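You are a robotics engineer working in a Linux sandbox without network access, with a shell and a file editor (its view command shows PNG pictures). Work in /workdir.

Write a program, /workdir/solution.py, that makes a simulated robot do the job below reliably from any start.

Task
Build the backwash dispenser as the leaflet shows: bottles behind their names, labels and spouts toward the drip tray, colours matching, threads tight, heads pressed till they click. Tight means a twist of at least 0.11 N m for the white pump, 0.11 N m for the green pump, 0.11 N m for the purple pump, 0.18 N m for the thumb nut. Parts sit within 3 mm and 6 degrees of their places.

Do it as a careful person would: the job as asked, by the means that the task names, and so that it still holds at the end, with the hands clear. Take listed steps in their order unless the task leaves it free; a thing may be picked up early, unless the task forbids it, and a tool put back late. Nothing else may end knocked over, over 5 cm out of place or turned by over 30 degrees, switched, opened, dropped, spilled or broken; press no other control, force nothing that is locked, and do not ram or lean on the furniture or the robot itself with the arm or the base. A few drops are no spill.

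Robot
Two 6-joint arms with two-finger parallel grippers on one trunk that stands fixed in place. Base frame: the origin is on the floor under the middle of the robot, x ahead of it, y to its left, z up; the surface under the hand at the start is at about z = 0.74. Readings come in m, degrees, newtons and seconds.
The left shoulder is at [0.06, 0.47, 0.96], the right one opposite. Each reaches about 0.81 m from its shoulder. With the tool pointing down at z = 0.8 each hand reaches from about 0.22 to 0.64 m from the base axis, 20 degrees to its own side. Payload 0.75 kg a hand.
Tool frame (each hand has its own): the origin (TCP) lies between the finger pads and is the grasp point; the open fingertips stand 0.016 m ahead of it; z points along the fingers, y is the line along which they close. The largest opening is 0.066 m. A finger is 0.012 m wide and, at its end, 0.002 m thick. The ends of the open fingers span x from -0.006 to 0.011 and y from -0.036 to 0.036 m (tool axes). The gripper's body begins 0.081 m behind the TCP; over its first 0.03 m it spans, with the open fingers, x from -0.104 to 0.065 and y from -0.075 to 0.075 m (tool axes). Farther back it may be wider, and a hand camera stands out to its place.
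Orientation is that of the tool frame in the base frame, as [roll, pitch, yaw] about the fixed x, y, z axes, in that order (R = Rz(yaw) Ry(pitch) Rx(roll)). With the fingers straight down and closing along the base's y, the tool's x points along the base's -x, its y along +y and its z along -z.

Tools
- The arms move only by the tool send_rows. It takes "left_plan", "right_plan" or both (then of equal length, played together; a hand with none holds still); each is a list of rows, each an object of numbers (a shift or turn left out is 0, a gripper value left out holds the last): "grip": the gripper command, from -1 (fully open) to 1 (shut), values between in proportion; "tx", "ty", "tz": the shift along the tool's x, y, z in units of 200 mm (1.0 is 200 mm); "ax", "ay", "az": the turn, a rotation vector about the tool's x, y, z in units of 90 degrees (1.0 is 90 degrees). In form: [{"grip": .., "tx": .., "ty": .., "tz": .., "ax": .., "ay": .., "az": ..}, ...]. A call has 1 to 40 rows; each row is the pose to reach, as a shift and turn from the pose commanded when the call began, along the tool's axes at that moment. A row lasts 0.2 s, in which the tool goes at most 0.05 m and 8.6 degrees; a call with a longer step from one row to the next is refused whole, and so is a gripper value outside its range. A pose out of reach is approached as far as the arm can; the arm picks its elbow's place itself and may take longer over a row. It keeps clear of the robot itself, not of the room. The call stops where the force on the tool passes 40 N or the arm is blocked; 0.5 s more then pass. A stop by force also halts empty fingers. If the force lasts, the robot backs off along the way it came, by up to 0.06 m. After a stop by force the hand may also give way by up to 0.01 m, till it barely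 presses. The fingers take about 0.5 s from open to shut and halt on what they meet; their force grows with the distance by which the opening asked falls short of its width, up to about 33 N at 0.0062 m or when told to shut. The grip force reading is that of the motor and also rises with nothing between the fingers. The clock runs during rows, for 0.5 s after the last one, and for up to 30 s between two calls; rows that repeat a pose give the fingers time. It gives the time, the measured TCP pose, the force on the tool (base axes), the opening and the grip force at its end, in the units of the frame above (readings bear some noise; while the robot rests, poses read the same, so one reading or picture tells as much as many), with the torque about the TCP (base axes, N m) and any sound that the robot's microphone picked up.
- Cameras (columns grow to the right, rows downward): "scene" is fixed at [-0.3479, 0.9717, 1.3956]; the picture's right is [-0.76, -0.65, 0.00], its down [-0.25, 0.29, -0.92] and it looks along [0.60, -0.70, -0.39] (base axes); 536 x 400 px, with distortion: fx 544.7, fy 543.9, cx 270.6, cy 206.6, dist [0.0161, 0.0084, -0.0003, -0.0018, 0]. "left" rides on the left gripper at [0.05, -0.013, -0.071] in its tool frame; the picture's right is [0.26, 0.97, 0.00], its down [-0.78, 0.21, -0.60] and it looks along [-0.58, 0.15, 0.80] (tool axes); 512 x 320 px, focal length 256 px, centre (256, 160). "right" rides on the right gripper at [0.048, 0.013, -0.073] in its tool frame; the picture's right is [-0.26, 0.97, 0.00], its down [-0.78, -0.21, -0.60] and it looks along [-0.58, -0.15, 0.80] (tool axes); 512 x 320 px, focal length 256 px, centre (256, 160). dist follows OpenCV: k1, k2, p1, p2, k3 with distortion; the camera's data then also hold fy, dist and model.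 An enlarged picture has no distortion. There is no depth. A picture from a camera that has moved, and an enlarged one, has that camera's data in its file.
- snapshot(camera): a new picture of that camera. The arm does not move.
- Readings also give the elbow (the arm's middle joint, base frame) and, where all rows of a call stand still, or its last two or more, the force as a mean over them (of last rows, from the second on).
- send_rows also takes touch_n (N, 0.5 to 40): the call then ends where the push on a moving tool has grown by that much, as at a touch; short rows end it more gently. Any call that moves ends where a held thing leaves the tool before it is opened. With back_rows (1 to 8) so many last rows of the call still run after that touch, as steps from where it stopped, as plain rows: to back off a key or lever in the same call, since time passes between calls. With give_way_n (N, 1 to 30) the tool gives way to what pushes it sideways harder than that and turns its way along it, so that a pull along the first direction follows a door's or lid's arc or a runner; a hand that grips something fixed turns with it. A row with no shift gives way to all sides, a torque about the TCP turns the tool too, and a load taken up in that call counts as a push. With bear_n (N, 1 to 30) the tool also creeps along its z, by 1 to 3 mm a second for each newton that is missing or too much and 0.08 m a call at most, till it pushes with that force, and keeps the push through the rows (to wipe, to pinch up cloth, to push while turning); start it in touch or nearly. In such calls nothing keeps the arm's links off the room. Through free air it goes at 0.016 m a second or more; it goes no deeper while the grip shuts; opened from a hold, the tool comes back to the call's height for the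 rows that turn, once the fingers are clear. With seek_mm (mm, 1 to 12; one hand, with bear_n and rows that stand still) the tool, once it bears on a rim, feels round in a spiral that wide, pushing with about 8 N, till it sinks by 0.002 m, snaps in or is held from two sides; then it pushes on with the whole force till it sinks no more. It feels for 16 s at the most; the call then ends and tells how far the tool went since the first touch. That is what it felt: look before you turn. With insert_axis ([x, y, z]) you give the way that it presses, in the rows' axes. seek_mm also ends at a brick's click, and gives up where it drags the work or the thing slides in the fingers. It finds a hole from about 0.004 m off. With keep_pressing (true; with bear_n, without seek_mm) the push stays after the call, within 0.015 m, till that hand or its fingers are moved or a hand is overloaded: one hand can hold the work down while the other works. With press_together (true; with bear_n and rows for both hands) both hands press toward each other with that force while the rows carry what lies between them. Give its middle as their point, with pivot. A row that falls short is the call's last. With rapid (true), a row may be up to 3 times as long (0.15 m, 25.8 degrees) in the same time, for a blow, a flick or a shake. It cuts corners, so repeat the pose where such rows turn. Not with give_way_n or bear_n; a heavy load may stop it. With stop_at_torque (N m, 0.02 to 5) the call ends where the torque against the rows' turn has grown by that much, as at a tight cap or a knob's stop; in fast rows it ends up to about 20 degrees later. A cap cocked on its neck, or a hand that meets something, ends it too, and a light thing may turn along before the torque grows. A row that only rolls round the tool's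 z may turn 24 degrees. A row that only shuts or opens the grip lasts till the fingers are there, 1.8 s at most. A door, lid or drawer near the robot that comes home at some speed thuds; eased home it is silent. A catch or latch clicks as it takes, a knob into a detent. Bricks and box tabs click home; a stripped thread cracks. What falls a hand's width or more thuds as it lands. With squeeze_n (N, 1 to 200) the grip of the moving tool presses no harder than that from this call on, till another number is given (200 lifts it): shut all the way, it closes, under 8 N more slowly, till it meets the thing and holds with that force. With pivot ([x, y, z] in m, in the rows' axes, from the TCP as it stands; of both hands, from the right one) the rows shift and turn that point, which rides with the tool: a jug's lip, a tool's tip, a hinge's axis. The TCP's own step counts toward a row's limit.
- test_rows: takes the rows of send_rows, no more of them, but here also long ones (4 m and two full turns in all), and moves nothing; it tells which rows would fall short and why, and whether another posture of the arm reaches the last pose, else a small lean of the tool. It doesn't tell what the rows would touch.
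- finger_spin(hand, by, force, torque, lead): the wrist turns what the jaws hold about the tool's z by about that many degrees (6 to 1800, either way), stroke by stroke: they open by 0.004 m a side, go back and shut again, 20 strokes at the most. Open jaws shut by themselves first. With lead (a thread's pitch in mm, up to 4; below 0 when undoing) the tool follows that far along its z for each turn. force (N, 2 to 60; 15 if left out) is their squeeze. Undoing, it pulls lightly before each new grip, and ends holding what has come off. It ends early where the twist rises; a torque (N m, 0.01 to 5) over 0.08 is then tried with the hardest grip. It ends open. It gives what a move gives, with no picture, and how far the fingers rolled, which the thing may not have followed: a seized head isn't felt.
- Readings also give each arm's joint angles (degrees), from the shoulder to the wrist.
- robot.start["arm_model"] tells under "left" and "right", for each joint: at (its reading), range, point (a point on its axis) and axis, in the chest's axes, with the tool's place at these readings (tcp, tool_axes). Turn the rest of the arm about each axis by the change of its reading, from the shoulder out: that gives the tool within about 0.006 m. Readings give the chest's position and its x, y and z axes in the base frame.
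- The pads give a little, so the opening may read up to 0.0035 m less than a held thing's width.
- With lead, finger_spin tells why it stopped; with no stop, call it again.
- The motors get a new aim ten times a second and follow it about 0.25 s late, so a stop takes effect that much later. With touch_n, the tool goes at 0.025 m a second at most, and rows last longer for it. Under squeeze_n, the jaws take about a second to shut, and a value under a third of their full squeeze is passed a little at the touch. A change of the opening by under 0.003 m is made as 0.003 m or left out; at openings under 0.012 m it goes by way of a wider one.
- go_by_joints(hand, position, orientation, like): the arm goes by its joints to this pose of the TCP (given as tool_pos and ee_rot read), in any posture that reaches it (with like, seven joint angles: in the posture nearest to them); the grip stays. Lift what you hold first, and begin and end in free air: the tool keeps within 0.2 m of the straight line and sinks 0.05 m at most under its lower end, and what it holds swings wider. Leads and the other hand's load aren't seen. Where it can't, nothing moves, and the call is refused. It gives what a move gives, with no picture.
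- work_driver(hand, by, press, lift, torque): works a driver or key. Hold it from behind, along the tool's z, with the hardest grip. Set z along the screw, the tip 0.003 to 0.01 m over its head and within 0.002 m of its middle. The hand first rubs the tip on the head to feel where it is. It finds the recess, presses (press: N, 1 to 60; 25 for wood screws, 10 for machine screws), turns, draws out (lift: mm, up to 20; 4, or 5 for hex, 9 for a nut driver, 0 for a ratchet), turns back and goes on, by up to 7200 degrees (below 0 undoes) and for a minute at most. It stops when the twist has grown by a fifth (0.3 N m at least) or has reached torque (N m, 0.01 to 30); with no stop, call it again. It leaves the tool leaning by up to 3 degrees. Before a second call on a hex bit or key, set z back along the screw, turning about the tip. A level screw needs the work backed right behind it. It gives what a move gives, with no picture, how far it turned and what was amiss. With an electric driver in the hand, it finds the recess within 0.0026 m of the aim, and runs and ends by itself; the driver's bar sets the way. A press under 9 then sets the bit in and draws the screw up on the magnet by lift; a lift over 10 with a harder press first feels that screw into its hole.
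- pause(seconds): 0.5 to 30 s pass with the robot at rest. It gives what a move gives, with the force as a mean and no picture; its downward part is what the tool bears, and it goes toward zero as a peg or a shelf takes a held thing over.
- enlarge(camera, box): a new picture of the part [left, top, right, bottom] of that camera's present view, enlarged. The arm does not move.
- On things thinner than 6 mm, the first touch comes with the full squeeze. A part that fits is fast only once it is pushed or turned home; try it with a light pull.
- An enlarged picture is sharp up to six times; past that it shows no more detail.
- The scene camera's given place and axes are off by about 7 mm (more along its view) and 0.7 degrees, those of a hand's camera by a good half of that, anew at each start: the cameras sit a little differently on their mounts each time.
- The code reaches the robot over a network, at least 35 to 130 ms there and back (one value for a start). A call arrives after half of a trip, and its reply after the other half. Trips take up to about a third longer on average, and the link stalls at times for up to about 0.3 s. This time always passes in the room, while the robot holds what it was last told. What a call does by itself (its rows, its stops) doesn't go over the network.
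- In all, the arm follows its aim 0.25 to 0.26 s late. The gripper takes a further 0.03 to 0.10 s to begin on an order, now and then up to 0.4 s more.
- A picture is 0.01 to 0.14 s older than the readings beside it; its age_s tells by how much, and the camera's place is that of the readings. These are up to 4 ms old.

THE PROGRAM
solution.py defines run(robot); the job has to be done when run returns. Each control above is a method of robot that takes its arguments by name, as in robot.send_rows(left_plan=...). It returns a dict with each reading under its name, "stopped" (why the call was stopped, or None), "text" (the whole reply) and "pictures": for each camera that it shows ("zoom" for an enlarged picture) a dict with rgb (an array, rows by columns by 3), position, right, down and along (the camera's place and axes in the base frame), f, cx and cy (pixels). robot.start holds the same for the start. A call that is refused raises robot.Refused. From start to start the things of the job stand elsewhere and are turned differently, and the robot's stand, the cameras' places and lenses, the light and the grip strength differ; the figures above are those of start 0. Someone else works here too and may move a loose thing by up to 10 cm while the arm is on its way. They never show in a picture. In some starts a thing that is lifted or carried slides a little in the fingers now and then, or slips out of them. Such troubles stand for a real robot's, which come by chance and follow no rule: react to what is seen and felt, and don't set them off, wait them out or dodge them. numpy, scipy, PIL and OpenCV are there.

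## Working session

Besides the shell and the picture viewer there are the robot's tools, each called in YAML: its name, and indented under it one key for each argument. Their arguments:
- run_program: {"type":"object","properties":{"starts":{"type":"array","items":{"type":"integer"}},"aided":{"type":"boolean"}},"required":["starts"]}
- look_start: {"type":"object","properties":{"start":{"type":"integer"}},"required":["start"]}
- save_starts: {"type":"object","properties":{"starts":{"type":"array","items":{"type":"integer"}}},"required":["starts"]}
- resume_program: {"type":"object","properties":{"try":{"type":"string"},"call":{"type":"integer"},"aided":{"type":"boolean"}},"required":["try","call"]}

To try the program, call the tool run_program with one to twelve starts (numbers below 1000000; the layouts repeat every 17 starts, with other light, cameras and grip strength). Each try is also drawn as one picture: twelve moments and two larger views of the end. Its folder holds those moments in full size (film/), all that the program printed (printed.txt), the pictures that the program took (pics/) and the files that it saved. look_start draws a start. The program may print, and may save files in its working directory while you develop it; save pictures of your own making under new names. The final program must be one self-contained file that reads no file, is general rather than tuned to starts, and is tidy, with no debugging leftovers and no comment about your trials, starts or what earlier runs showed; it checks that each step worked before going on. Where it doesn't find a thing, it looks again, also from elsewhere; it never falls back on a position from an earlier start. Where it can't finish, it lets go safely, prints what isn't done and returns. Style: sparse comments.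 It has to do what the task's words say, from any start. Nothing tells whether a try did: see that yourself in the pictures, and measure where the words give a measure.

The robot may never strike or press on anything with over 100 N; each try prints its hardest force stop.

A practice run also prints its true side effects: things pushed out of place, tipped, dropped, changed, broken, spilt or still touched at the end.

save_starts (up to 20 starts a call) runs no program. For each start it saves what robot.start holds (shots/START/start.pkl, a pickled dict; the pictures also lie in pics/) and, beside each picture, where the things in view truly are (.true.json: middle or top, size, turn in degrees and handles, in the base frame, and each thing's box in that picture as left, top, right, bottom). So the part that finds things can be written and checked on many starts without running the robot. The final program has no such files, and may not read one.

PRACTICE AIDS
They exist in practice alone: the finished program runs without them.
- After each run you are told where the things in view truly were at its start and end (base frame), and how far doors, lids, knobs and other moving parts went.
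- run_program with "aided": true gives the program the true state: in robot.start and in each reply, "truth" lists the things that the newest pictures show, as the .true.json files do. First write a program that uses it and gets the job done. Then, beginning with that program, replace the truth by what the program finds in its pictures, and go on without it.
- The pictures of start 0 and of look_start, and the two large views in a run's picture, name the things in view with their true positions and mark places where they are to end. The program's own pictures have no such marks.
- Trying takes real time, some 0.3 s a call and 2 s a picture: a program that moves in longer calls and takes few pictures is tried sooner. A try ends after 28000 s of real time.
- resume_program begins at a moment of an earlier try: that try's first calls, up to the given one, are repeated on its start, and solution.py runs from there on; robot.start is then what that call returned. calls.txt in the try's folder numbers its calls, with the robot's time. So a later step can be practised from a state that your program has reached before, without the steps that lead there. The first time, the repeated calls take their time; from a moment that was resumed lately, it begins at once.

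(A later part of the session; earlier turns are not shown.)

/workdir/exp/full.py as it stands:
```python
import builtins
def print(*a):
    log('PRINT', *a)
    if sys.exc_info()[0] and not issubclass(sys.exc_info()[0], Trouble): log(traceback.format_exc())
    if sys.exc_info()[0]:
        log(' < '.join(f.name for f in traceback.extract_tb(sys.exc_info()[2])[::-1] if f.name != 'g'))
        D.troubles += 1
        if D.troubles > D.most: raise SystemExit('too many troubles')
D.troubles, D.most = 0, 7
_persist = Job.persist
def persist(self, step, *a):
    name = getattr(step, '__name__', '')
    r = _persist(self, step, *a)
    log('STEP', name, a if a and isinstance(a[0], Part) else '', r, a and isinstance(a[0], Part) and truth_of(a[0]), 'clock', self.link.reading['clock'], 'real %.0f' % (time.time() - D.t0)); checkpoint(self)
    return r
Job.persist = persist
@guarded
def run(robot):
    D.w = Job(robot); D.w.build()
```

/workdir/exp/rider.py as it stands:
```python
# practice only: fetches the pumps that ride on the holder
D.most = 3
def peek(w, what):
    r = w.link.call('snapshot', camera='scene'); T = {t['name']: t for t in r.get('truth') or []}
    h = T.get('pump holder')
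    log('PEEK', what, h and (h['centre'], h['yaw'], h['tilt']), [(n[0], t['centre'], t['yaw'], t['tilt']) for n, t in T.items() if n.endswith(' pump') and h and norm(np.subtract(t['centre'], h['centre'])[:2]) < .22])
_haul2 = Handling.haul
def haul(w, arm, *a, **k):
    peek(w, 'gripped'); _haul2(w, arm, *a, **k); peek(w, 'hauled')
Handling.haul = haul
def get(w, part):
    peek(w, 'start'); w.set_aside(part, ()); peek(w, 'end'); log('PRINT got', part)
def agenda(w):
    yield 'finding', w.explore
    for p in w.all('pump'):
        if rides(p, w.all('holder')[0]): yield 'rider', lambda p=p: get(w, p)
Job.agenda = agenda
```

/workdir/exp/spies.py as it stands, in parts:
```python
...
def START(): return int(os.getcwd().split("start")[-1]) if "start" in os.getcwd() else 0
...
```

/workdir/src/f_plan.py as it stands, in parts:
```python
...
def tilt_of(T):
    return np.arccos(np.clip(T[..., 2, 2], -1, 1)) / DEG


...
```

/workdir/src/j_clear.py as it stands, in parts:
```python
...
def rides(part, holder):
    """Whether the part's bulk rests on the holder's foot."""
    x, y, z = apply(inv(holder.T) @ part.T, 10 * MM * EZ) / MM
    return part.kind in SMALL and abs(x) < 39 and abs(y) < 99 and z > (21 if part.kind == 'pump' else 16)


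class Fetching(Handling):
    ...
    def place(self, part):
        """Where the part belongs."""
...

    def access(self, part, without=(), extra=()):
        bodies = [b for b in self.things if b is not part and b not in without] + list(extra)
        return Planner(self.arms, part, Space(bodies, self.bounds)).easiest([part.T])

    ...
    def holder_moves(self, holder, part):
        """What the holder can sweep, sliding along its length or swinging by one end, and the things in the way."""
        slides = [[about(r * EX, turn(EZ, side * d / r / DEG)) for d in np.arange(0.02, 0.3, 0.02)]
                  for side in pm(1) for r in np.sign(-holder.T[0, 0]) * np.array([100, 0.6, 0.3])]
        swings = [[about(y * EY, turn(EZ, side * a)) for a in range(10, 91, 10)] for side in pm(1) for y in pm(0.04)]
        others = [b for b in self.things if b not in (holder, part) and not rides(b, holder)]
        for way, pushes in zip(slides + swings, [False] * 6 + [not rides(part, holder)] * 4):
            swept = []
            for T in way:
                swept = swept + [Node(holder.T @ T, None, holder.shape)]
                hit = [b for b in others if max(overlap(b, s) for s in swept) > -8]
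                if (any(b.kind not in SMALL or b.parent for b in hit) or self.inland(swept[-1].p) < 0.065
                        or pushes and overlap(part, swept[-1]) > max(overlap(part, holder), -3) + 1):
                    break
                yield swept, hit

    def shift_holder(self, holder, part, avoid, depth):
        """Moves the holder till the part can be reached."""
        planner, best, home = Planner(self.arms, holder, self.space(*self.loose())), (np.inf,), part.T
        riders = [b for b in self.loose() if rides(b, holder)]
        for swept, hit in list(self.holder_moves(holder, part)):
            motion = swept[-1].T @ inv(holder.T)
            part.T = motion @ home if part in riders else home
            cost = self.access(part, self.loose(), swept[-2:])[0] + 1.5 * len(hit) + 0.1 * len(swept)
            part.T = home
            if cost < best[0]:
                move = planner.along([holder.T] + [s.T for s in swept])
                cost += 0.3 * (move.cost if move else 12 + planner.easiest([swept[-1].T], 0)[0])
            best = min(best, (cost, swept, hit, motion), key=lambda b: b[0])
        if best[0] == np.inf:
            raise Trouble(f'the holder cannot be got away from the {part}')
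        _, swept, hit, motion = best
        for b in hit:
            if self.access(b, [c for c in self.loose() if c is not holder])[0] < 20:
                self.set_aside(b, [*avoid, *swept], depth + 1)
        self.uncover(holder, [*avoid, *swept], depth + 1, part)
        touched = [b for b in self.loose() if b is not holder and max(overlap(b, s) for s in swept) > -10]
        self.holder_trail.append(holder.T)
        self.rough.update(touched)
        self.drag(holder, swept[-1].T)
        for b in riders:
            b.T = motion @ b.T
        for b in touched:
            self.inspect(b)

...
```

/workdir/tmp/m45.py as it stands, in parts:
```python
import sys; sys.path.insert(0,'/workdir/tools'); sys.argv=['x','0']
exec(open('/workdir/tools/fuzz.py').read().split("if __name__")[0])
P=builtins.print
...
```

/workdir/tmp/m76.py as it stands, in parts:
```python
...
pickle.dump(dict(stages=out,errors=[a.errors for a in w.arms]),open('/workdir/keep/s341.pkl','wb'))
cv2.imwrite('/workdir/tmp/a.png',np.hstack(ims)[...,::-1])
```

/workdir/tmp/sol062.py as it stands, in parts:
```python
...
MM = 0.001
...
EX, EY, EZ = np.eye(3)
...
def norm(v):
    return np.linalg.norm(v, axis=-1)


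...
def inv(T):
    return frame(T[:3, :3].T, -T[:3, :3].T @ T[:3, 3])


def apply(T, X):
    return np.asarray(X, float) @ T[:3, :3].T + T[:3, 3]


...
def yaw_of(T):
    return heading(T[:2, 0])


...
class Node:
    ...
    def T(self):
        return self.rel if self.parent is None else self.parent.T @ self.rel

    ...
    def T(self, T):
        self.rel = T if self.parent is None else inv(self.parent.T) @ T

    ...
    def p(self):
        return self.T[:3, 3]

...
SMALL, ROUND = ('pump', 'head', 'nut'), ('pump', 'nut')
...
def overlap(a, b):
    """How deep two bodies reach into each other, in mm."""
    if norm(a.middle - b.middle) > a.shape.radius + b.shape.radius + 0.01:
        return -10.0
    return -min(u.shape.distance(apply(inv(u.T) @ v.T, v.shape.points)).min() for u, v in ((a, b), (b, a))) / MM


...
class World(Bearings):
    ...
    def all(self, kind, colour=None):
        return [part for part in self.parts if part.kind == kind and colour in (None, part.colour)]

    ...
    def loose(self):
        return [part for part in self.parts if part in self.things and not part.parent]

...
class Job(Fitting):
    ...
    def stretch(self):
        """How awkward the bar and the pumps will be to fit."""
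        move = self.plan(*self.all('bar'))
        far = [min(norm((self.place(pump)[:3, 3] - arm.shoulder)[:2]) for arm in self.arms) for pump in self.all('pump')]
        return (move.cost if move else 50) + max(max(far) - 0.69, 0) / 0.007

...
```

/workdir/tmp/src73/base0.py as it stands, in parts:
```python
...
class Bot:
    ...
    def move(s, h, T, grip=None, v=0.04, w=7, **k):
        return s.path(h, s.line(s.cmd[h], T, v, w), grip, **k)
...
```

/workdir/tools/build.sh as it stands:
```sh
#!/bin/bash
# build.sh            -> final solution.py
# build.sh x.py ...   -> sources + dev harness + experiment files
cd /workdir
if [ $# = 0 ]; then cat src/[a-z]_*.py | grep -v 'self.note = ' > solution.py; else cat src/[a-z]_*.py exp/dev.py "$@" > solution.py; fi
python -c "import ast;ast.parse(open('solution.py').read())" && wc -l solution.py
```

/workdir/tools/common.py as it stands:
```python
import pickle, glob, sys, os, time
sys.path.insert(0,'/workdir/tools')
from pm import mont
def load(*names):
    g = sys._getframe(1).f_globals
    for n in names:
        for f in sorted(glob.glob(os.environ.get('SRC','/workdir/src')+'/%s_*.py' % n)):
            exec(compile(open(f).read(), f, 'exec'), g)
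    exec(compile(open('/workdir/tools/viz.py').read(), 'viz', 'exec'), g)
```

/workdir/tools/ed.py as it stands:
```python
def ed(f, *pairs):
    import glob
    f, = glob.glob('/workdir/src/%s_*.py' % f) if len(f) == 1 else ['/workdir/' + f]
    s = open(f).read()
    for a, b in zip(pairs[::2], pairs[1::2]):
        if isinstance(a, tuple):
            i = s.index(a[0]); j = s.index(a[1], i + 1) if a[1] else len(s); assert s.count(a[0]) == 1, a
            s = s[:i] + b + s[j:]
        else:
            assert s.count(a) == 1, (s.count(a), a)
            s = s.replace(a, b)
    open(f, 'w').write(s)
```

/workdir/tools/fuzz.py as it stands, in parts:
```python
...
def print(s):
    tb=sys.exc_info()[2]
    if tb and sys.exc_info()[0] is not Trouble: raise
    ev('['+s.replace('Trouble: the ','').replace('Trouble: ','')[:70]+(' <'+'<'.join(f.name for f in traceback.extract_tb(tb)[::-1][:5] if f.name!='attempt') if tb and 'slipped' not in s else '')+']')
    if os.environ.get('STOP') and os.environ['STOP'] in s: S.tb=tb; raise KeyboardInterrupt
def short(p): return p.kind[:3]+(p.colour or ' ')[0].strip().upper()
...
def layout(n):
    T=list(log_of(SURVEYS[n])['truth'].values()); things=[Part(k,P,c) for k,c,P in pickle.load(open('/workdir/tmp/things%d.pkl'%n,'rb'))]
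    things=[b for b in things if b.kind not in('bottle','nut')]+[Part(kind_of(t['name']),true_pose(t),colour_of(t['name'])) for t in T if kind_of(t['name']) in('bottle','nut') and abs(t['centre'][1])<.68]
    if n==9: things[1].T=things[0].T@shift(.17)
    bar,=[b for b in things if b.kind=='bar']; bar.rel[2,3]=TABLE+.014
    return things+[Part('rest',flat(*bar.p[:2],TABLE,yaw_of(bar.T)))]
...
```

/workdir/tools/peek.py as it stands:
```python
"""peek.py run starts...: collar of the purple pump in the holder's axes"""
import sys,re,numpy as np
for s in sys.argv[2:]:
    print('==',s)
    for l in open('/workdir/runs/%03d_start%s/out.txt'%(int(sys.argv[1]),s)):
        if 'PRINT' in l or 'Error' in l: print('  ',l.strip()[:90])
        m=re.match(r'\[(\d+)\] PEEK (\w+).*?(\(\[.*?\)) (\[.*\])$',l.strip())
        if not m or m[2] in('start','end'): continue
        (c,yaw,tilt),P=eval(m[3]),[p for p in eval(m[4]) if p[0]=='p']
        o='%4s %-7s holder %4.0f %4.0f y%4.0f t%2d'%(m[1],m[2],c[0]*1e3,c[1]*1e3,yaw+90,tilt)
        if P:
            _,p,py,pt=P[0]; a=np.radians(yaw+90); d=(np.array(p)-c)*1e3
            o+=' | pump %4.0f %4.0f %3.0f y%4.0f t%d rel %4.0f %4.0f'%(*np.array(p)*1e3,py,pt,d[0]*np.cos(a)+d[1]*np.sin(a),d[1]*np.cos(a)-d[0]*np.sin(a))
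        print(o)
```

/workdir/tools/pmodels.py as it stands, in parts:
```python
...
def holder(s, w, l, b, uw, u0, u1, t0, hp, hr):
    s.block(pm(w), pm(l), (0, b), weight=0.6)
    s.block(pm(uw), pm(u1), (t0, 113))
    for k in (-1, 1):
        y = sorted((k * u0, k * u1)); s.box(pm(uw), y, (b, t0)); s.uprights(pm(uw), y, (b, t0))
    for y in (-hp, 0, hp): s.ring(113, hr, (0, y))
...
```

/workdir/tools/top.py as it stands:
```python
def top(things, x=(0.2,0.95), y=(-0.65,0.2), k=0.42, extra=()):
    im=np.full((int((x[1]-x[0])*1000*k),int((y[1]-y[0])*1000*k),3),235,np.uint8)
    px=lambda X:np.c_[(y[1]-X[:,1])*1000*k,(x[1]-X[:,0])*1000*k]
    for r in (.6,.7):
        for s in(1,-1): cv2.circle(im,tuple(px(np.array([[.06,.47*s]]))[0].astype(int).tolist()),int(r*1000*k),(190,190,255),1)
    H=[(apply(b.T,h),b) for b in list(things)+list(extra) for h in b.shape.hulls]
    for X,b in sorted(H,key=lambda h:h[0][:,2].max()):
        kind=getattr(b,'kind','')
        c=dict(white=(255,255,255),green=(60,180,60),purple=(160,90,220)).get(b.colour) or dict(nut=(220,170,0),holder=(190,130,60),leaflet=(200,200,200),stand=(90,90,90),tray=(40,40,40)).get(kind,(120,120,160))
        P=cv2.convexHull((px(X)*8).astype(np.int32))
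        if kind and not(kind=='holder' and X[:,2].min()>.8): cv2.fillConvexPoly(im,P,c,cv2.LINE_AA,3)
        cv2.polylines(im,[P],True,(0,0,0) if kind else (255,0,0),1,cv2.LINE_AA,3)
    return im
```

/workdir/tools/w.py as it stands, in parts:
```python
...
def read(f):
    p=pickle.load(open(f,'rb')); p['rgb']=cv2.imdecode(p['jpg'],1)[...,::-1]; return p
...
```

```bash
cd /workdir && cat > tmp/ed74.py <<'EOF'
from ed import ed
ed('j', '''            cost = self.access(part, self.loose(), swept[-2:])[0] + 1.5 * len(hit) + 0.1 * len(swept)
            part.T = home
''', '''            cost = self.access(part, self.loose(), swept[-2:])[0]
            if part in riders and self.remoteness(home) > 0.68:
                cost = max(self.remoteness(part.T) - 0.6, 0) / 0.005        # it may roll off, so it has to come well in
            cost += 1.5 * len(hit) + 0.1 * len(swept)
            part.T = home
''', '''    def access(self, part,''', '''    def remoteness(self, T):
        return min(norm((T[:3, 3] - arm.shoulder)[:2]) for arm in self.arms)

    def access(self, part,''', 'np.array([100, 0.6, 0.3])', 'np.array([100, 0.6, 0.3, 0.17])', '[False] * 6', '[False] * 8')
ed('l', '''        far = [min(norm((self.place(pump)[:3, 3] - arm.shoulder)[:2]) for arm in self.arms) for pump in self.all('pump')]
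        return (move.cost if move else 50) + max(max(far) - 0.69, 0) / 0.007''', '''        far = max(self.remoteness(self.place(pump)) for pump in self.all('pump'))
        return (move.cost if move else 50) + max(far - 0.69, 0) / 0.007''')
EOF
PYTHONPATH=tools python3 tmp/ed74.py; cat > exp/riderab.py <<'EOF'
_moves = Fetching.holder_moves
def holder_moves(w, holder, part):
    for swept, hit in _moves(w, holder, part):
        tight = 5.5 < abs(yaw_of(inv(holder.T) @ swept[0].T)) < 8
        if not rides(part, holder) or w.holder_trail or tight == (START() < 100): yield swept, hit
Fetching.holder_moves = holder_moves
Job.return_holder = lambda w: None
EOF
python3 - <<'EOF'
s=open('/workdir/exp/rider.py').read()
s=s.replace("        if rides(p, w.all('holder')[0]):","        if p.colour == 'purple':")
open('/workdir/exp/rider.py','w').write(s)
EOF
tools/build.sh exp/spies.py exp/full.py exp/rider.py exp/riderab.py
```

```text
3118 solution.py
```

run_program:
  starts: [1,18,35,52,69,103,120,137,154,341]
  aided: true

```text
start 1: the program ran to its end; ended at 303 s after 181 calls; force stops 0; side effects: none; picture: runs/067_start1/film.png
truly, at the start (base frame, m): shampoo refill bottle middle [0.517, 0.447, 0.802], turned -103.0 degrees; conditioner refill bottle middle [0.425, 0.418, 0.802], turned -135.0 degrees; toner refill bottle middle [0.468, 0.328, 0.802], turned -51.0 degrees; locking bar middle [0.606, 0.432, 0.758], turned -86.0 degrees; drip tray middle [0.444, -0.038, 0.749], turned -86.0 degrees; drip grid middle [0.394, 0.212, 0.755], turned -84.0 degrees; white pump middle [0.421, -0.258, 0.752], turned -41.0 degrees; white pump head middle [0.587, -0.234, 0.749], turned -75.0 degrees; green pump middle [0.442, 0.061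, 0.761], turned -6.0 degrees; green pump head middle [0.568, -0.397, 0.749], turned 81.0 degrees; purple pump middle [0.741, -0.227, 0.759], turned -81.0 degrees; purple pump head middle [0.596, -0.179, 0.749], turned -99.0 degrees; thumb nut middle [0.469, -0.178, 0.748], turned 158.0 degrees; thumb nut middle [0.47, -0.368, 0.748], turned -144.0 degrees; pump holder middle [0.702, -0.184, 0.796], turned -86.0 degrees; dispenser stand middle [0.588, 0.102, 0.804], turned -88.0 degrees
truly, at the end (base frame, m): shampoo refill bottle middle [0.517, 0.447, 0.802], turned -103.0 degrees; conditioner refill bottle middle [0.425, 0.418, 0.802], turned -135.0 degrees; toner refill bottle middle [0.468, 0.328, 0.802], turned -51.0 degrees; locking bar middle [0.606, 0.432, 0.758], turned -86.0 degrees; drip tray middle [0.444, -0.038, 0.749], turned -86.0 degrees; drip grid middle [0.394, 0.212, 0.755], turned -84.0 degrees; white pump middle [0.421, -0.258, 0.752], turned -41.0 degrees; white pump head middle [0.587, -0.234, 0.749], turned -75.0 degrees; green pump middle [0.442, 0.061, 0.761], turned -6.0 degrees; green pump head middle [0.374, -0.02, 0.749], turned -178.0 degrees; purple pump middle [0.387, -0.128, 0.755], turned -79.0 degrees; purple pump head middle [0.596, -0.179, 0.749], turned -99.0 degrees; thumb nut middle [0.469, -0.178, 0.748], turned 158.0 degrees; thumb nut middle [0.47, -0.368, 0.748], turned -144.0 degrees

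start 18: the program ran to its end; ended at 295 s after 174 calls; force stops 0; side effects: none; picture: runs/067_start18/film.png
truly, at the start (base frame, m): shampoo refill bottle middle [0.517, 0.447, 0.802], turned -103.0 degrees; conditioner refill bottle middle [0.425, 0.418, 0.802], turned -135.0 degrees; toner refill bottle middle [0.468, 0.329, 0.802], turned -51.0 degrees; locking bar middle [0.606, 0.432, 0.758], turned -86.0 degrees; drip tray middle [0.444, -0.038, 0.749], turned -86.0 degrees; drip grid middle [0.394, 0.212, 0.755], turned -84.0 degrees; white pump middle [0.421, -0.257, 0.752], turned -41.0 degrees; white pump head middle [0.587, -0.234, 0.749], turned -75.0 degrees; green pump middle [0.442, 0.061, 0.761], turned -6.0 degrees; green pump head middle [0.568, -0.397, 0.749], turned 81.0 degrees; purple pump middle [0.742, -0.227, 0.759], turned -81.0 degrees; purple pump head middle [0.596, -0.179, 0.749], turned -99.0 degrees; thumb nut middle [0.469, -0.178, 0.748], turned 158.0 degrees; thumb nut middle [0.47, -0.368, 0.748], turned -144.0 degrees; dispenser stand middle [0.588, 0.102, 0.804], turned -88.0 degrees; bar rest middle [0.606, 0.432, 0.747], turned -86.0 degrees
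truly, at the end (base frame, m): shampoo refill bottle middle [0.517, 0.447, 0.802], turned -103.0 degrees; conditioner refill bottle middle [0.425, 0.418, 0.802], turned -135.0 degrees; toner refill bottle middle [0.468, 0.329, 0.802], turned -51.0 degrees; locking bar middle [0.606, 0.432, 0.758], turned -86.0 degrees; drip tray middle [0.444, -0.038, 0.749], turned -86.0 degrees; drip grid middle [0.394, 0.212, 0.755], turned -84.0 degrees; white pump middle [0.421, -0.257, 0.752], turned -41.0 degrees; white pump head middle [0.587, -0.234, 0.749], turned -75.0 degrees; green pump middle [0.442, 0.061, 0.761], turned -6.0 degrees; green pump head middle [0.375, -0.023, 0.749], turned -178.0 degrees; purple pump middle [0.352, 0.018, 0.751], turned -122.0 degrees; purple pump head middle [0.596, -0.179, 0.749], turned -99.0 degrees; thumb nut middle [0.469, -0.178, 0.748], turned 158.0 degrees; thumb nut middle [0.47, -0.368, 0.748], turned -144.0 degrees

start 35: the program ran to its end; ended at 304 s after 184 calls; force stops 0; side effects: none; picture: runs/067_start35/film.png
truly, at the start (base frame, m): shampoo refill bottle middle [0.517, 0.447, 0.802], turned -103.0 degrees; conditioner refill bottle middle [0.425, 0.418, 0.802], turned -135.0 degrees; toner refill bottle middle [0.468, 0.329, 0.802], turned -51.0 degrees; locking bar middle [0.606, 0.432, 0.758], turned -86.0 degrees; drip tray middle [0.444, -0.038, 0.749], turned -86.0 degrees; drip grid middle [0.394, 0.212, 0.755], turned -84.0 degrees; white pump middle [0.421, -0.257, 0.752], turned -41.0 degrees; white pump head middle [0.587, -0.234, 0.749], turned -75.0 degrees; green pump middle [0.442, 0.061, 0.761], turned -6.0 degrees; green pump head middle [0.568, -0.397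, 0.749], turned 81.0 degrees; purple pump middle [0.742, -0.227, 0.759], turned -81.0 degrees; purple pump head middle [0.596, -0.179, 0.749], turned -99.0 degrees; thumb nut middle [0.469, -0.178, 0.748], turned 158.0 degrees; thumb nut middle [0.47, -0.368, 0.748], turned -144.0 degrees; dispenser stand middle [0.588, 0.102, 0.804], turned -88.0 degrees
truly, at the end (base frame, m): shampoo refill bottle middle [0.517, 0.447, 0.802], turned -103.0 degrees; conditioner refill bottle middle [0.425, 0.418, 0.802], turned -135.0 degrees; toner refill bottle middle [0.468, 0.329, 0.802], turned -51.0 degrees; locking bar middle [0.606, 0.432, 0.758], turned -86.0 degrees; drip tray middle [0.444, -0.038, 0.749], turned -86.0 degrees; drip grid middle [0.394, 0.212, 0.755], turned -84.0 degrees; white pump middle [0.421, -0.257, 0.752], turned -41.0 degrees; white pump head middle [0.587, -0.234, 0.749], turned -75.0 degrees; green pump middle [0.442, 0.061, 0.761], turned -6.0 degrees; green pump head middle [0.376, -0.021, 0.749], turned -178.0 degrees; purple pump middle [0.35, 0.017, 0.751], turned -122.0 degrees; purple pump head middle [0.596, -0.179, 0.749], turned -99.0 degrees; thumb nut middle [0.469, -0.178, 0.748], turned 158.0 degrees; thumb nut middle [0.47, -0.368, 0.748], turned -144.0 degrees

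start 52: the program ran to its end; ended at 270 s after 155 calls; force stops 0; side effects: none; picture: runs/067_start52/film.png
truly, at the start (base frame, m): shampoo refill bottle middle [0.517, 0.447, 0.802], turned -103.0 degrees; conditioner refill bottle middle [0.425, 0.418, 0.802], turned -135.0 degrees; toner refill bottle middle [0.468, 0.329, 0.802], turned -51.0 degrees; locking bar middle [0.606, 0.432, 0.758], turned -86.0 degrees; drip tray middle [0.444, -0.038, 0.749], turned -86.0 degrees; drip grid middle [0.394, 0.212, 0.755], turned -84.0 degrees; white pump middle [0.421, -0.257, 0.752], turned -41.0 degrees; white pump head middle [0.587, -0.234, 0.749], turned -75.0 degrees; green pump middle [0.442, 0.061, 0.761], turned -6.0 degrees; green pump head middle [0.568, -0.397, 0.749], turned 81.0 degrees; purple pump middle [0.742, -0.227, 0.759], turned -81.0 degrees; purple pump head middle [0.596, -0.179, 0.749], turned -99.0 degrees; thumb nut middle [0.469, -0.178, 0.748], turned 158.0 degrees; thumb nut middle [0.47, -0.368, 0.748], turned -144.0 degrees; dispenser stand middle [0.588, 0.102, 0.804], turned -88.0 degrees
truly, at the end (base frame, m): shampoo refill bottle middle [0.517, 0.447, 0.802], turned -103.0 degrees; conditioner refill bottle middle [0.425, 0.418, 0.802], turned -135.0 degrees; toner refill bottle middle [0.468, 0.329, 0.802], turned -51.0 degrees; locking bar middle [0.606, 0.432, 0.758], turned -86.0 degrees; drip tray middle [0.444, -0.038, 0.749], turned -86.0 degrees; drip grid middle [0.394, 0.212, 0.755], turned -84.0 degrees; white pump middle [0.421, -0.257, 0.752], turned -41.0 degrees; white pump head middle [0.587, -0.234, 0.749], turned -75.0 degrees; green pump middle [0.442, 0.061, 0.761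], turned -6.0 degrees; green pump head middle [0.375, -0.02, 0.749], turned -178.0 degrees; purple pump middle [0.337, 0.027, 0.747], turned -142.0 degrees; purple pump head middle [0.596, -0.179, 0.749], turned -99.0 degrees; thumb nut middle [0.469, -0.178, 0.748], turned 158.0 degrees; thumb nut middle [0.47, -0.368, 0.748], turned -144.0 degrees

start 69: the program ran to its end; ended at 320 s after 177 calls; force stops 0; side effects: none; picture: runs/067_start69/film.png
truly, at the start (base frame, m): shampoo refill bottle middle [0.517, 0.447, 0.802], turned -103.0 degrees; conditioner refill bottle middle [0.425, 0.418, 0.802], turned -135.0 degrees; toner refill bottle middle [0.468, 0.328, 0.802], turned -51.0 degrees; locking bar middle [0.606, 0.432, 0.758], turned -86.0 degrees; drip tray middle [0.444, -0.038, 0.749], turned -86.0 degrees; drip grid middle [0.394, 0.212, 0.755], turned -84.0 degrees; white pump middle [0.421, -0.258, 0.752], turned -41.0 degrees; white pump head middle [0.587, -0.234, 0.749], turned -75.0 degrees; green pump middle [0.442, 0.061, 0.761], turned -6.0 degrees; green pump head middle [0.568, -0.397, 0.749], turned 81.0 degrees; purple pump middle [0.741, -0.227, 0.759], turned -81.0 degrees; purple pump head middle [0.596, -0.179, 0.749], turned -99.0 degrees; thumb nut middle [0.469, -0.178, 0.748], turned 158.0 degrees; thumb nut middle [0.47, -0.368, 0.748], turned -144.0 degrees; dispenser stand middle [0.588, 0.102, 0.804], turned -88.0 degrees; pump holder middle [0.702, -0.184, 0.796], turned -86.0 degrees
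truly, at the end (base frame, m): shampoo refill bottle middle [0.517, 0.447, 0.802], turned -103.0 degrees; conditioner refill bottle middle [0.425, 0.418, 0.802], turned -135.0 degrees; toner refill bottle middle [0.468, 0.328, 0.802], turned -51.0 degrees; locking bar middle [0.606, 0.432, 0.758], turned -86.0 degrees; drip tray middle [0.444, -0.038, 0.749], turned -86.0 degrees; drip grid middle [0.394, 0.212, 0.755], turned -84.0 degrees; white pump middle [0.421, -0.258, 0.752], turned -41.0 degrees; white pump head middle [0.587, -0.234, 0.749], turned -75.0 degrees; green pump middle [0.442, 0.061, 0.761], turned -6.0 degrees; green pump head middle [0.375, -0.023, 0.749], turned -178.0 degrees; purple pump middle [0.343, 0.026, 0.755], turned -142.0 degrees; purple pump head middle [0.596, -0.179, 0.749], turned -99.0 degrees; thumb nut middle [0.469, -0.178, 0.748], turned 158.0 degrees; thumb nut middle [0.47, -0.368, 0.748], turned -144.0 degrees

start 103: the program ran to its end; ended at 325 s after 206 calls; force stops 0; side effects: none; picture: runs/067_start103/film.png
truly, at the start (base frame, m): shampoo refill bottle middle [0.517, 0.447, 0.802], turned -103.0 degrees; conditioner refill bottle middle [0.425, 0.418, 0.802], turned -135.0 degrees; toner refill bottle middle [0.468, 0.328, 0.802], turned -51.0 degrees; locking bar middle [0.606, 0.432, 0.758], turned -86.0 degrees; drip tray middle [0.444, -0.038, 0.749], turned -86.0 degrees; drip grid middle [0.394, 0.212, 0.755], turned -84.0 degrees; white pump middle [0.421, -0.258, 0.752], turned -41.0 degrees; white pump head middle [0.587, -0.234, 0.749], turned -75.0 degrees; green pump middle [0.442, 0.061, 0.761], turned -6.0 degrees; green pump head middle [0.568, -0.397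, 0.749], turned 81.0 degrees; purple pump middle [0.741, -0.227, 0.759], turned -81.0 degrees; purple pump head middle [0.596, -0.179, 0.749], turned -99.0 degrees; thumb nut middle [0.469, -0.178, 0.748], turned 158.0 degrees; thumb nut middle [0.47, -0.368, 0.748], turned -144.0 degrees
truly, at the end (base frame, m): shampoo refill bottle middle [0.517, 0.447, 0.802], turned -103.0 degrees; conditioner refill bottle middle [0.425, 0.418, 0.802], turned -135.0 degrees; toner refill bottle middle [0.468, 0.328, 0.802], turned -51.0 degrees; locking bar middle [0.606, 0.432, 0.758], turned -86.0 degrees; drip tray middle [0.444, -0.038, 0.749], turned -86.0 degrees; drip grid middle [0.394, 0.212, 0.755], turned -84.0 degrees; white pump middle [0.421, -0.258, 0.752], turned -41.0 degrees; white pump head middle [0.587, -0.234, 0.749], turned -75.0 degrees; green pump middle [0.442, 0.061, 0.761], turned -6.0 degrees; green pump head middle [0.376, -0.023, 0.749], turned -178.0 degrees; purple pump middle [0.528, -0.254, 0.755], turned 161.0 degrees; purple pump head middle [0.596, -0.179, 0.749], turned -99.0 degrees; thumb nut middle [0.469, -0.178, 0.748], turned 158.0 degrees; thumb nut middle [0.47, -0.368, 0.748], turned -144.0 degrees; pump holder middle [0.549, -0.458, 0.796], turned -162.0 degrees

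start 120: the program ran to its end; ended at 243 s after 153 calls; force stops 0; side effects: none; picture: runs/067_start120/film.png
truly, at the start (base frame, m): shampoo refill bottle middle [0.517, 0.447, 0.802], turned -103.0 degrees; conditioner refill bottle middle [0.425, 0.418, 0.802], turned -135.0 degrees; toner refill bottle middle [0.468, 0.329, 0.802], turned -51.0 degrees; locking bar middle [0.606, 0.432, 0.758], turned -86.0 degrees; drip tray middle [0.444, -0.038, 0.749], turned -86.0 degrees; drip grid middle [0.394, 0.212, 0.755], turned -84.0 degrees; white pump middle [0.421, -0.257, 0.752], turned -41.0 degrees; white pump head middle [0.587, -0.234, 0.749], turned -75.0 degrees; green pump middle [0.442, 0.061, 0.761], turned -6.0 degrees; green pump head middle [0.568, -0.397, 0.749], turned 81.0 degrees; purple pump middle [0.742, -0.227, 0.759], turned -81.0 degrees; purple pump head middle [0.596, -0.179, 0.749], turned -99.0 degrees; thumb nut middle [0.469, -0.178, 0.748], turned 158.0 degrees; thumb nut middle [0.47, -0.368, 0.748], turned -144.0 degrees; dispenser stand middle [0.588, 0.102, 0.804], turned -88.0 degrees; pump holder middle [0.702, -0.184, 0.796], turned -86.0 degrees
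truly, at the end (base frame, m): shampoo refill bottle middle [0.517, 0.447, 0.802], turned -103.0 degrees; conditioner refill bottle middle [0.425, 0.418, 0.802], turned -135.0 degrees; toner refill bottle middle [0.468, 0.329, 0.802], turned -51.0 degrees; locking bar middle [0.606, 0.432, 0.758], turned -86.0 degrees; drip tray middle [0.444, -0.038, 0.749], turned -86.0 degrees; drip grid middle [0.394, 0.212, 0.755], turned -84.0 degrees; white pump middle [0.421, -0.257, 0.752], turned -41.0 degrees; white pump head middle [0.587, -0.234, 0.749], turned -75.0 degrees; green pump middle [0.442, 0.061, 0.761], turned -6.0 degrees; green pump head middle [0.375, -0.02, 0.749], turned -178.0 degrees; purple pump middle [0.792, -0.309, 0.752], turned 174.0 degrees; purple pump head middle [0.596, -0.179, 0.749], turned -99.0 degrees; thumb nut middle [0.469, -0.178, 0.748], turned 158.0 degrees; thumb nut middle [0.47, -0.368, 0.748], turned -144.0 degrees; pump holder middle [0.642, -0.39, 0.796], turned -126.0 degrees; dispenser stand middle [0.588, 0.102, 0.804], turned -88.0 degrees
SystemExit: too many troubles

start 137: the program ran to its end; ended at 316 s after 197 calls; force stops 0; side effects: none; picture: runs/067_start137/film.png
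truly, at the start (base frame, m): shampoo refill bottle middle [0.517, 0.447, 0.802], turned -103.0 degrees; conditioner refill bottle middle [0.425, 0.418, 0.802], turned -135.0 degrees; toner refill bottle middle [0.468, 0.328, 0.802], turned -51.0 degrees; locking bar middle [0.606, 0.432, 0.758], turned -86.0 degrees; drip tray middle [0.444, -0.038, 0.749], turned -86.0 degrees; drip grid middle [0.394, 0.212, 0.755], turned -84.0 degrees; white pump middle [0.421, -0.258, 0.752], turned -41.0 degrees; white pump head middle [0.587, -0.234, 0.749], turned -75.0 degrees; green pump middle [0.442, 0.061, 0.761], turned -6.0 degrees; green pump head middle [0.568, -0.397, 0.749], turned 81.0 degrees; purple pump middle [0.741, -0.227, 0.759], turned -81.0 degrees; purple pump head middle [0.596, -0.179, 0.749], turned -99.0 degrees; thumb nut middle [0.469, -0.178, 0.748], turned 158.0 degrees; thumb nut middle [0.47, -0.368, 0.748], turned -144.0 degrees; dispenser stand middle [0.588, 0.102, 0.804], turned -88.0 degrees
truly, at the end (base frame, m): shampoo refill bottle middle [0.517, 0.447, 0.802], turned -103.0 degrees; conditioner refill bottle middle [0.425, 0.418, 0.802], turned -135.0 degrees; toner refill bottle middle [0.468, 0.328, 0.802], turned -51.0 degrees; locking bar middle [0.606, 0.432, 0.758], turned -86.0 degrees; drip tray middle [0.444, -0.038, 0.749], turned -86.0 degrees; drip grid middle [0.394, 0.212, 0.755], turned -84.0 degrees; white pump middle [0.421, -0.258, 0.752], turned -41.0 degrees; white pump head middle [0.587, -0.234, 0.749], turned -75.0 degrees; green pump middle [0.442, 0.061, 0.761], turned -6.0 degrees; green pump head middle [0.375, -0.023, 0.749], turned -178.0 degrees; purple pump middle [0.811, -0.346, 0.752],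 turned -97.0 degrees; purple pump head middle [0.596, -0.179, 0.749], turned -99.0 degrees; thumb nut middle [0.469, -0.178, 0.748], turned 158.0 degrees; thumb nut middle [0.47, -0.368, 0.748], turned -144.0 degrees; pump holder middle [0.629, -0.405, 0.796], turned -130.0 degrees
SystemExit: too many troubles

start 154: the program ran to its end; ended at 326 s after 206 calls; force stops 0; side effects: none; picture: runs/067_start154/film.png
truly, at the start (base frame, m): shampoo refill bottle middle [0.517, 0.447, 0.802], turned -103.0 degrees; conditioner refill bottle middle [0.425, 0.418, 0.802], turned -135.0 degrees; toner refill bottle middle [0.468, 0.328, 0.802], turned -51.0 degrees; locking bar middle [0.606, 0.432, 0.758], turned -86.0 degrees; drip tray middle [0.444, -0.038, 0.749], turned -86.0 degrees; drip grid middle [0.394, 0.212, 0.755], turned -84.0 degrees; white pump middle [0.421, -0.258, 0.752], turned -41.0 degrees; white pump head middle [0.587, -0.234, 0.749], turned -75.0 degrees; green pump middle [0.442, 0.061, 0.761], turned -6.0 degrees; green pump head middle [0.568, -0.397, 0.749], turned 81.0 degrees; purple pump middle [0.741, -0.227, 0.759], turned -81.0 degrees; purple pump head middle [0.596, -0.179, 0.749], turned -99.0 degrees; thumb nut middle [0.469, -0.178, 0.748], turned 158.0 degrees; thumb nut middle [0.47, -0.368, 0.748], turned -144.0 degrees; dispenser stand middle [0.588, 0.102, 0.804], turned -88.0 degrees; bar rest middle [0.606, 0.432, 0.747], turned -86.0 degrees
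truly, at the end (base frame, m): shampoo refill bottle middle [0.517, 0.447, 0.802], turned -103.0 degrees; conditioner refill bottle middle [0.425, 0.418, 0.802], turned -135.0 degrees; toner refill bottle middle [0.468, 0.328, 0.802], turned -51.0 degrees; locking bar middle [0.606, 0.432, 0.758], turned -86.0 degrees; drip tray middle [0.444, -0.038, 0.749], turned -86.0 degrees; drip grid middle [0.394, 0.212, 0.755], turned -84.0 degrees; white pump middle [0.421, -0.258, 0.752], turned -41.0 degrees; white pump head middle [0.587, -0.234, 0.749], turned -75.0 degrees; green pump middle [0.442, 0.061, 0.761], turned -6.0 degrees; green pump head middle [0.376, -0.023, 0.749], turned -178.0 degrees; purple pump middle [0.517, -0.281, 0.755], turned -15.0 degrees; purple pump head middle [0.596, -0.179, 0.749], turned -99.0 degrees; thumb nut middle [0.469, -0.178, 0.748], turned 158.0 degrees; thumb nut middle [0.47, -0.368, 0.748], turned -144.0 degrees; pump holder middle [0.526, -0.458, 0.796], turned -172.0 degrees

start 341: the program ran to its end; ended at 381 s after 214 calls; force stops 0; side effects: none; picture: runs/067_start341/film.png
truly, at the start (base frame, m): shampoo refill bottle middle [0.517, 0.447, 0.802], turned -103.0 degrees; conditioner refill bottle middle [0.425, 0.418, 0.802], turned -135.0 degrees; toner refill bottle middle [0.468, 0.329, 0.802], turned -51.0 degrees; locking bar middle [0.606, 0.432, 0.758], turned -86.0 degrees; drip tray middle [0.444, -0.038, 0.749], turned -86.0 degrees; drip grid middle [0.394, 0.212, 0.755], turned -84.0 degrees; white pump middle [0.421, -0.257, 0.752], turned -41.0 degrees; white pump head middle [0.587, -0.234, 0.749], turned -75.0 degrees; green pump middle [0.442, 0.061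, 0.761], turned -6.0 degrees; green pump head middle [0.568, -0.397, 0.749], turned 81.0 degrees; purple pump middle [0.742, -0.227, 0.759], turned -81.0 degrees; purple pump head middle [0.596, -0.179, 0.749], turned -99.0 degrees; thumb nut middle [0.469, -0.178, 0.748], turned 158.0 degrees; thumb nut middle [0.47, -0.368, 0.748], turned -144.0 degrees; dispenser stand middle [0.588, 0.102, 0.804], turned -88.0 degrees; pump holder middle [0.702, -0.184, 0.796], turned -86.0 degrees
truly, at the end (base frame, m): shampoo refill bottle middle [0.517, 0.447, 0.802], turned -103.0 degrees; conditioner refill bottle middle [0.425, 0.418, 0.802], turned -135.0 degrees; toner refill bottle middle [0.468, 0.329, 0.802], turned -51.0 degrees; locking bar middle [0.606, 0.432, 0.758], turned -86.0 degrees; drip tray middle [0.444, -0.038, 0.749], turned -86.0 degrees; drip grid middle [0.394, 0.212, 0.755], turned -84.0 degrees; white pump middle [0.421, -0.257, 0.752], turned -41.0 degrees; white pump head middle [0.587, -0.234, 0.749], turned -75.0 degrees; green pump middle [0.442, 0.061, 0.761], turned -6.0 degrees; green pump head middle [0.377, -0.023, 0.749], turned -178.0 degrees; purple pump middle [0.527, -0.26, 0.755], turned -113.0 degrees; purple pump head middle [0.596, -0.179, 0.749], turned -99.0 degrees; thumb nut middle [0.469, -0.178, 0.748], turned 158.0 degrees; thumb nut middle [0.47, -0.368, 0.748], turned -144.0 degrees; pump holder middle [0.532, -0.459, 0.796], turned -169.0 degrees
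```

```bash
cd /workdir; python3 tools/peek.py 67 1 18 35 52 69 103 120 137 154 341 | grep -v gripped | grep -v "peek(" | uniq -f1 | cut -c1-100
```

```text
== 1
 147 hauled  holder  626 -338 y -55 t 0 | pump  638 -406 759 y -82 t76 rel   63  -29
   [177] PRINT got purple pump
== 18
 140 hauled  holder  628 -336 y -55 t 0 | pump  632 -404 759 y -94 t76 rel   58  -36
   [170] PRINT got purple pump
== 35
 149 hauled  holder  629 -335 y -55 t 0 | pump  634 -404 759 y -94 t76 rel   59  -35
   [180] PRINT got purple pump
== 52
 122 hauled  holder  629 -336 y -55 t 0 | pump  639 -405 759 y -85 t76 rel   62  -31
   [151] PRINT got purple pump
== 69
 144 hauled  holder  630 -337 y -55 t 0 | pump  640 -405 759 y -84 t76 rel   61  -31
   [173] PRINT got purple pump
== 103
 152 hauled  holder  629 -405 y -40 t 0 | pump  775 -346 755 y  99 t88 rel   74  139
 181 hauled  holder  549 -458 y -72 t 0
   [202] PRINT got purple pump
== 120
 134 hauled  holder  642 -390 y -36 t 0 | pump  792 -309 752 y 174 t82 rel   74  154
   [150] PRINT Trouble: the purple pump is out of reach.
== 137
 177 hauled  holder  629 -405 y -40 t 0 | pump  811 -346 752 y -97 t82 rel  101  162
   [194] PRINT Trouble: the purple pump is out of reach.
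== 154
 151 hauled  holder  644 -390 y -36 t 0 | pump  761 -339 755 y  13 t88 rel   65  110
 180 hauled  holder  526 -458 y -82 t 0
   [202] PRINT got purple pump
== 341
 157 hauled  holder  630 -404 y -40 t 0 | pump  793 -347 752 y-166 t82 rel   88  148
 188 hauled  holder  532 -459 y -79 t 0
   [210] PRINT got purple pump
```

```bash
cd /workdir && sed -n 120,200p tools/fuzz.py | cut -c1-260; cat tools/fz.sh
```

```text
            if p.kind=='holder' and b is not r and rides(b,r): b.attach(r)
        r.attach(w.link.robot.hand[arm])
    def release(w,arm,onto=None):
        p=arm.held; r=S.real[p]
        if r.parent is w.link.robot.hand[arm]:
            r.attach(onto)
            if onto: r.T=flat(*w.place(p)[:3,3],yaw_of(r.T))
            for b in S.real.values():
                if b.parent is r: b.attach(None)
            if not onto and p.kind!='pump' and tilt_of(r.T)<25: r.T=flat(*r.p[:2],TABLE if r.p[2]<TABLE+.006 else r.p[2]+.004,yaw_of(r.T))
            elif not onto: r.T=shift(z=TABLE)@grounded(r.shape,r.T)
        return Job.release(w,arm,onto)
    def measure(w,arm,pics=None):
        p=arm.held; rel=p.rel; w.copy(p,.2); arm.pinch.T,p.rel=p.T@inv(rel),rel; return .9
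    def find_hand(w,*a,**k): pass
    def check_label(w,b): b.shape=SHAPES["labelled"]
    def find_stand(w,arm): return True
    def sight(w,arm,p,seat):
        if norm(S.real[p].middle-p.middle)>.02 or angle(p.T[:3,2],S.real[p].T[:3,2])>20 and not arm.held: return .3
        w.measure(arm) if arm.held else w.copy(p,.2); return .9
    def press(w,*a): w.link.heard='snap'
def layout(n):
    T=list(log_of(SURVEYS[n])['truth'].values()); things=[Part(k,P,c) for k,c,P in pickle.load(open('/workdir/tmp/things%d.pkl'%n,'rb'))]
    things=[b for b in things if b.kind not in('bottle','nut')]+[Part(kind_of(t['name']),true_pose(t),colour_of(t['name'])) for t in T if kind_of(t['name']) in('bottle','nut') and abs(t['centre'][1])<.68]
    if n==9: things[1].T=things[0].T@shift(.17)
    bar,=[b for b in things if b.kind=='bar']; bar.rel[2,3]=TABLE+.014
    return things+[Part('rest',flat(*bar.p[:2],TABLE,yaw_of(bar.T)))]
def setup(seed,slips):
    S.rng,S.log,S.slips=np.random.default_rng(seed),[],slips; w=S.w=Sim(Bot(seed%17)); L=layout(seed%17)
    w.stand.T=noisy(L[0].T,1.5); w.leaflet.attach(None); w.leaflet.T=noisy(L[1].T,2); S.real={w.stand:w.stand,w.leaflet:L[1],None:L[-1]}
    for p in w.parts: S.real[p]=r=[b for b in L if b.kind==p.kind and p.colour in(None,b.colour)][0]; L.remove(r)
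    for a in w.arms: a.errors=ERROR_MODES@S.rng.normal(0,1,12)
    w.link.robot.setup(w); w.link.call('reply')
    for a in w.arms: a.rest_here()
    return w
def trial(seed,slips):
    w=setup(seed,slips); t0=time.time()
    try: w.build()
    except KeyboardInterrupt: pass
    except Exception: ev('CRASH '+traceback.format_exc()[-700:])
    s=' '.join(S.log); builtins.print(seed,'L%d'%(seed%17),'FAIL' if 'Not done' in s or 'CRASH' in s else 'hit' if 'HIT' in s else 'ok','%.0fs'%(time.time()-t0),s,flush=True)
if __name__=='__main__':
    for seed in map(int,sys.argv[2:]): trial(seed,float(sys.argv[1]))
    if os.environ.get('THEN'): w=S.w; exec(os.environ['THEN'])
    if os.environ.get('DUMP'): w=S.w; pickle.dump(([(b.kind,b.colour,b.T,b.parent is w.stand,b.fallen) for b in w.things],[(a.errors,a.q,a.gap) for a in w.arms],w.bounds,w.bench),open('/workdir/tmp/f%d.pkl'%seed,'wb'))
# fz.sh slips from to -> tmp/fz.txt
cd /workdir; export OMP_NUM_THREADS=1 OPENBLAS_NUM_THREADS=1; rm -rf /tmp/fzsrc; cp -r src /tmp/fzsrc; export SRC=/tmp/fzsrc
seq $2 $3 | xargs -P2 -n1 python tools/fuzz.py $1 > tmp/fz.txt 2>&1
```

```bash
cd /workdir && cat > tmp/m79.py <<'EOF'
__name__='x'
exec(open('/workdir/tools/fuzz.py').read())
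ims=[]
for n in range(17):
    L=layout(n); h,=[b for b in L if b.kind=='holder']
    far=lambda p:min(norm((p-(0.06,s*.47,0))[:2]) for s in(1,-1))
    builtins.print(n,'holder %.2f'%far(h.p),[(short(b),'R' if rides(b,h) else '',round(far(b.p),2),(apply(inv(h.T)@b.T,.01*EZ)/MM).round().tolist(),round(tilt_of(b.T))) for b in L if b.kind in SMALL and (overlap(b,h)>-10 or far(b.p)>.68)])
    im=top(L,k=.4); cv2.putText(im,str(n),(4,18),0,.6,(0,0,0),2); ims.append(im)
ims.append(0*im)
cv2.imwrite('/workdir/tmp/a.png',np.vstack([np.hstack(ims[i:i+6]) for i in(0,6,12)])[...,::-1])
EOF
python3 tmp/m79.py | sed 's/np.float64//g'
```

```text
0 holder 0.63 []
1 holder 0.70 [('pumP', 'R', (0.72), [27.0, 1.0, 26.0], 76)]
2 holder 0.58 [('pumP', '', (0.65), [69.0, 24.0, 13.0], 88)]
3 holder 0.53 []
4 holder 0.51 []
5 holder 0.59 [('pumG', '', (0.72), [75.0, 348.0, 14.0], 87)]
6 holder 0.47 [('pumG', 'R', (0.51), [36.0, 3.0, 27.0], 76), ('pumW', '', (0.69), [210.0, 78.0, 20.0], 82)]
7 holder 0.56 []
8 holder 0.63 [('pumP', '', (0.73), [43.0, 123.0, 16.0], 81)]
9 holder 0.58 [('pumP', 'R', (0.64), [32.0, 67.0, 27.0], 74)]
10 holder 0.61 [('pumP', '', (0.66), [50.0, -28.0, 15.0], 82)]
11 holder 0.61 [('pumW', '', (0.71), [98.0, -28.0, 15.0], 79)]
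12 holder 0.70 [('pumP', '', (0.74), [-70.0, 75.0, 15.0], 87)]
13 holder 0.58 [('nut', '', (0.72), [118.0, 95.0, 10.0], 0)]
14 holder 0.63 [('nut', '', (0.69), [70.0, -34.0, 10.0], 0)]
15 holder 0.52 [('pumG', '', (0.6), [73.0, -15.0, 17.0], 85)]
16 holder 0.57 []
```

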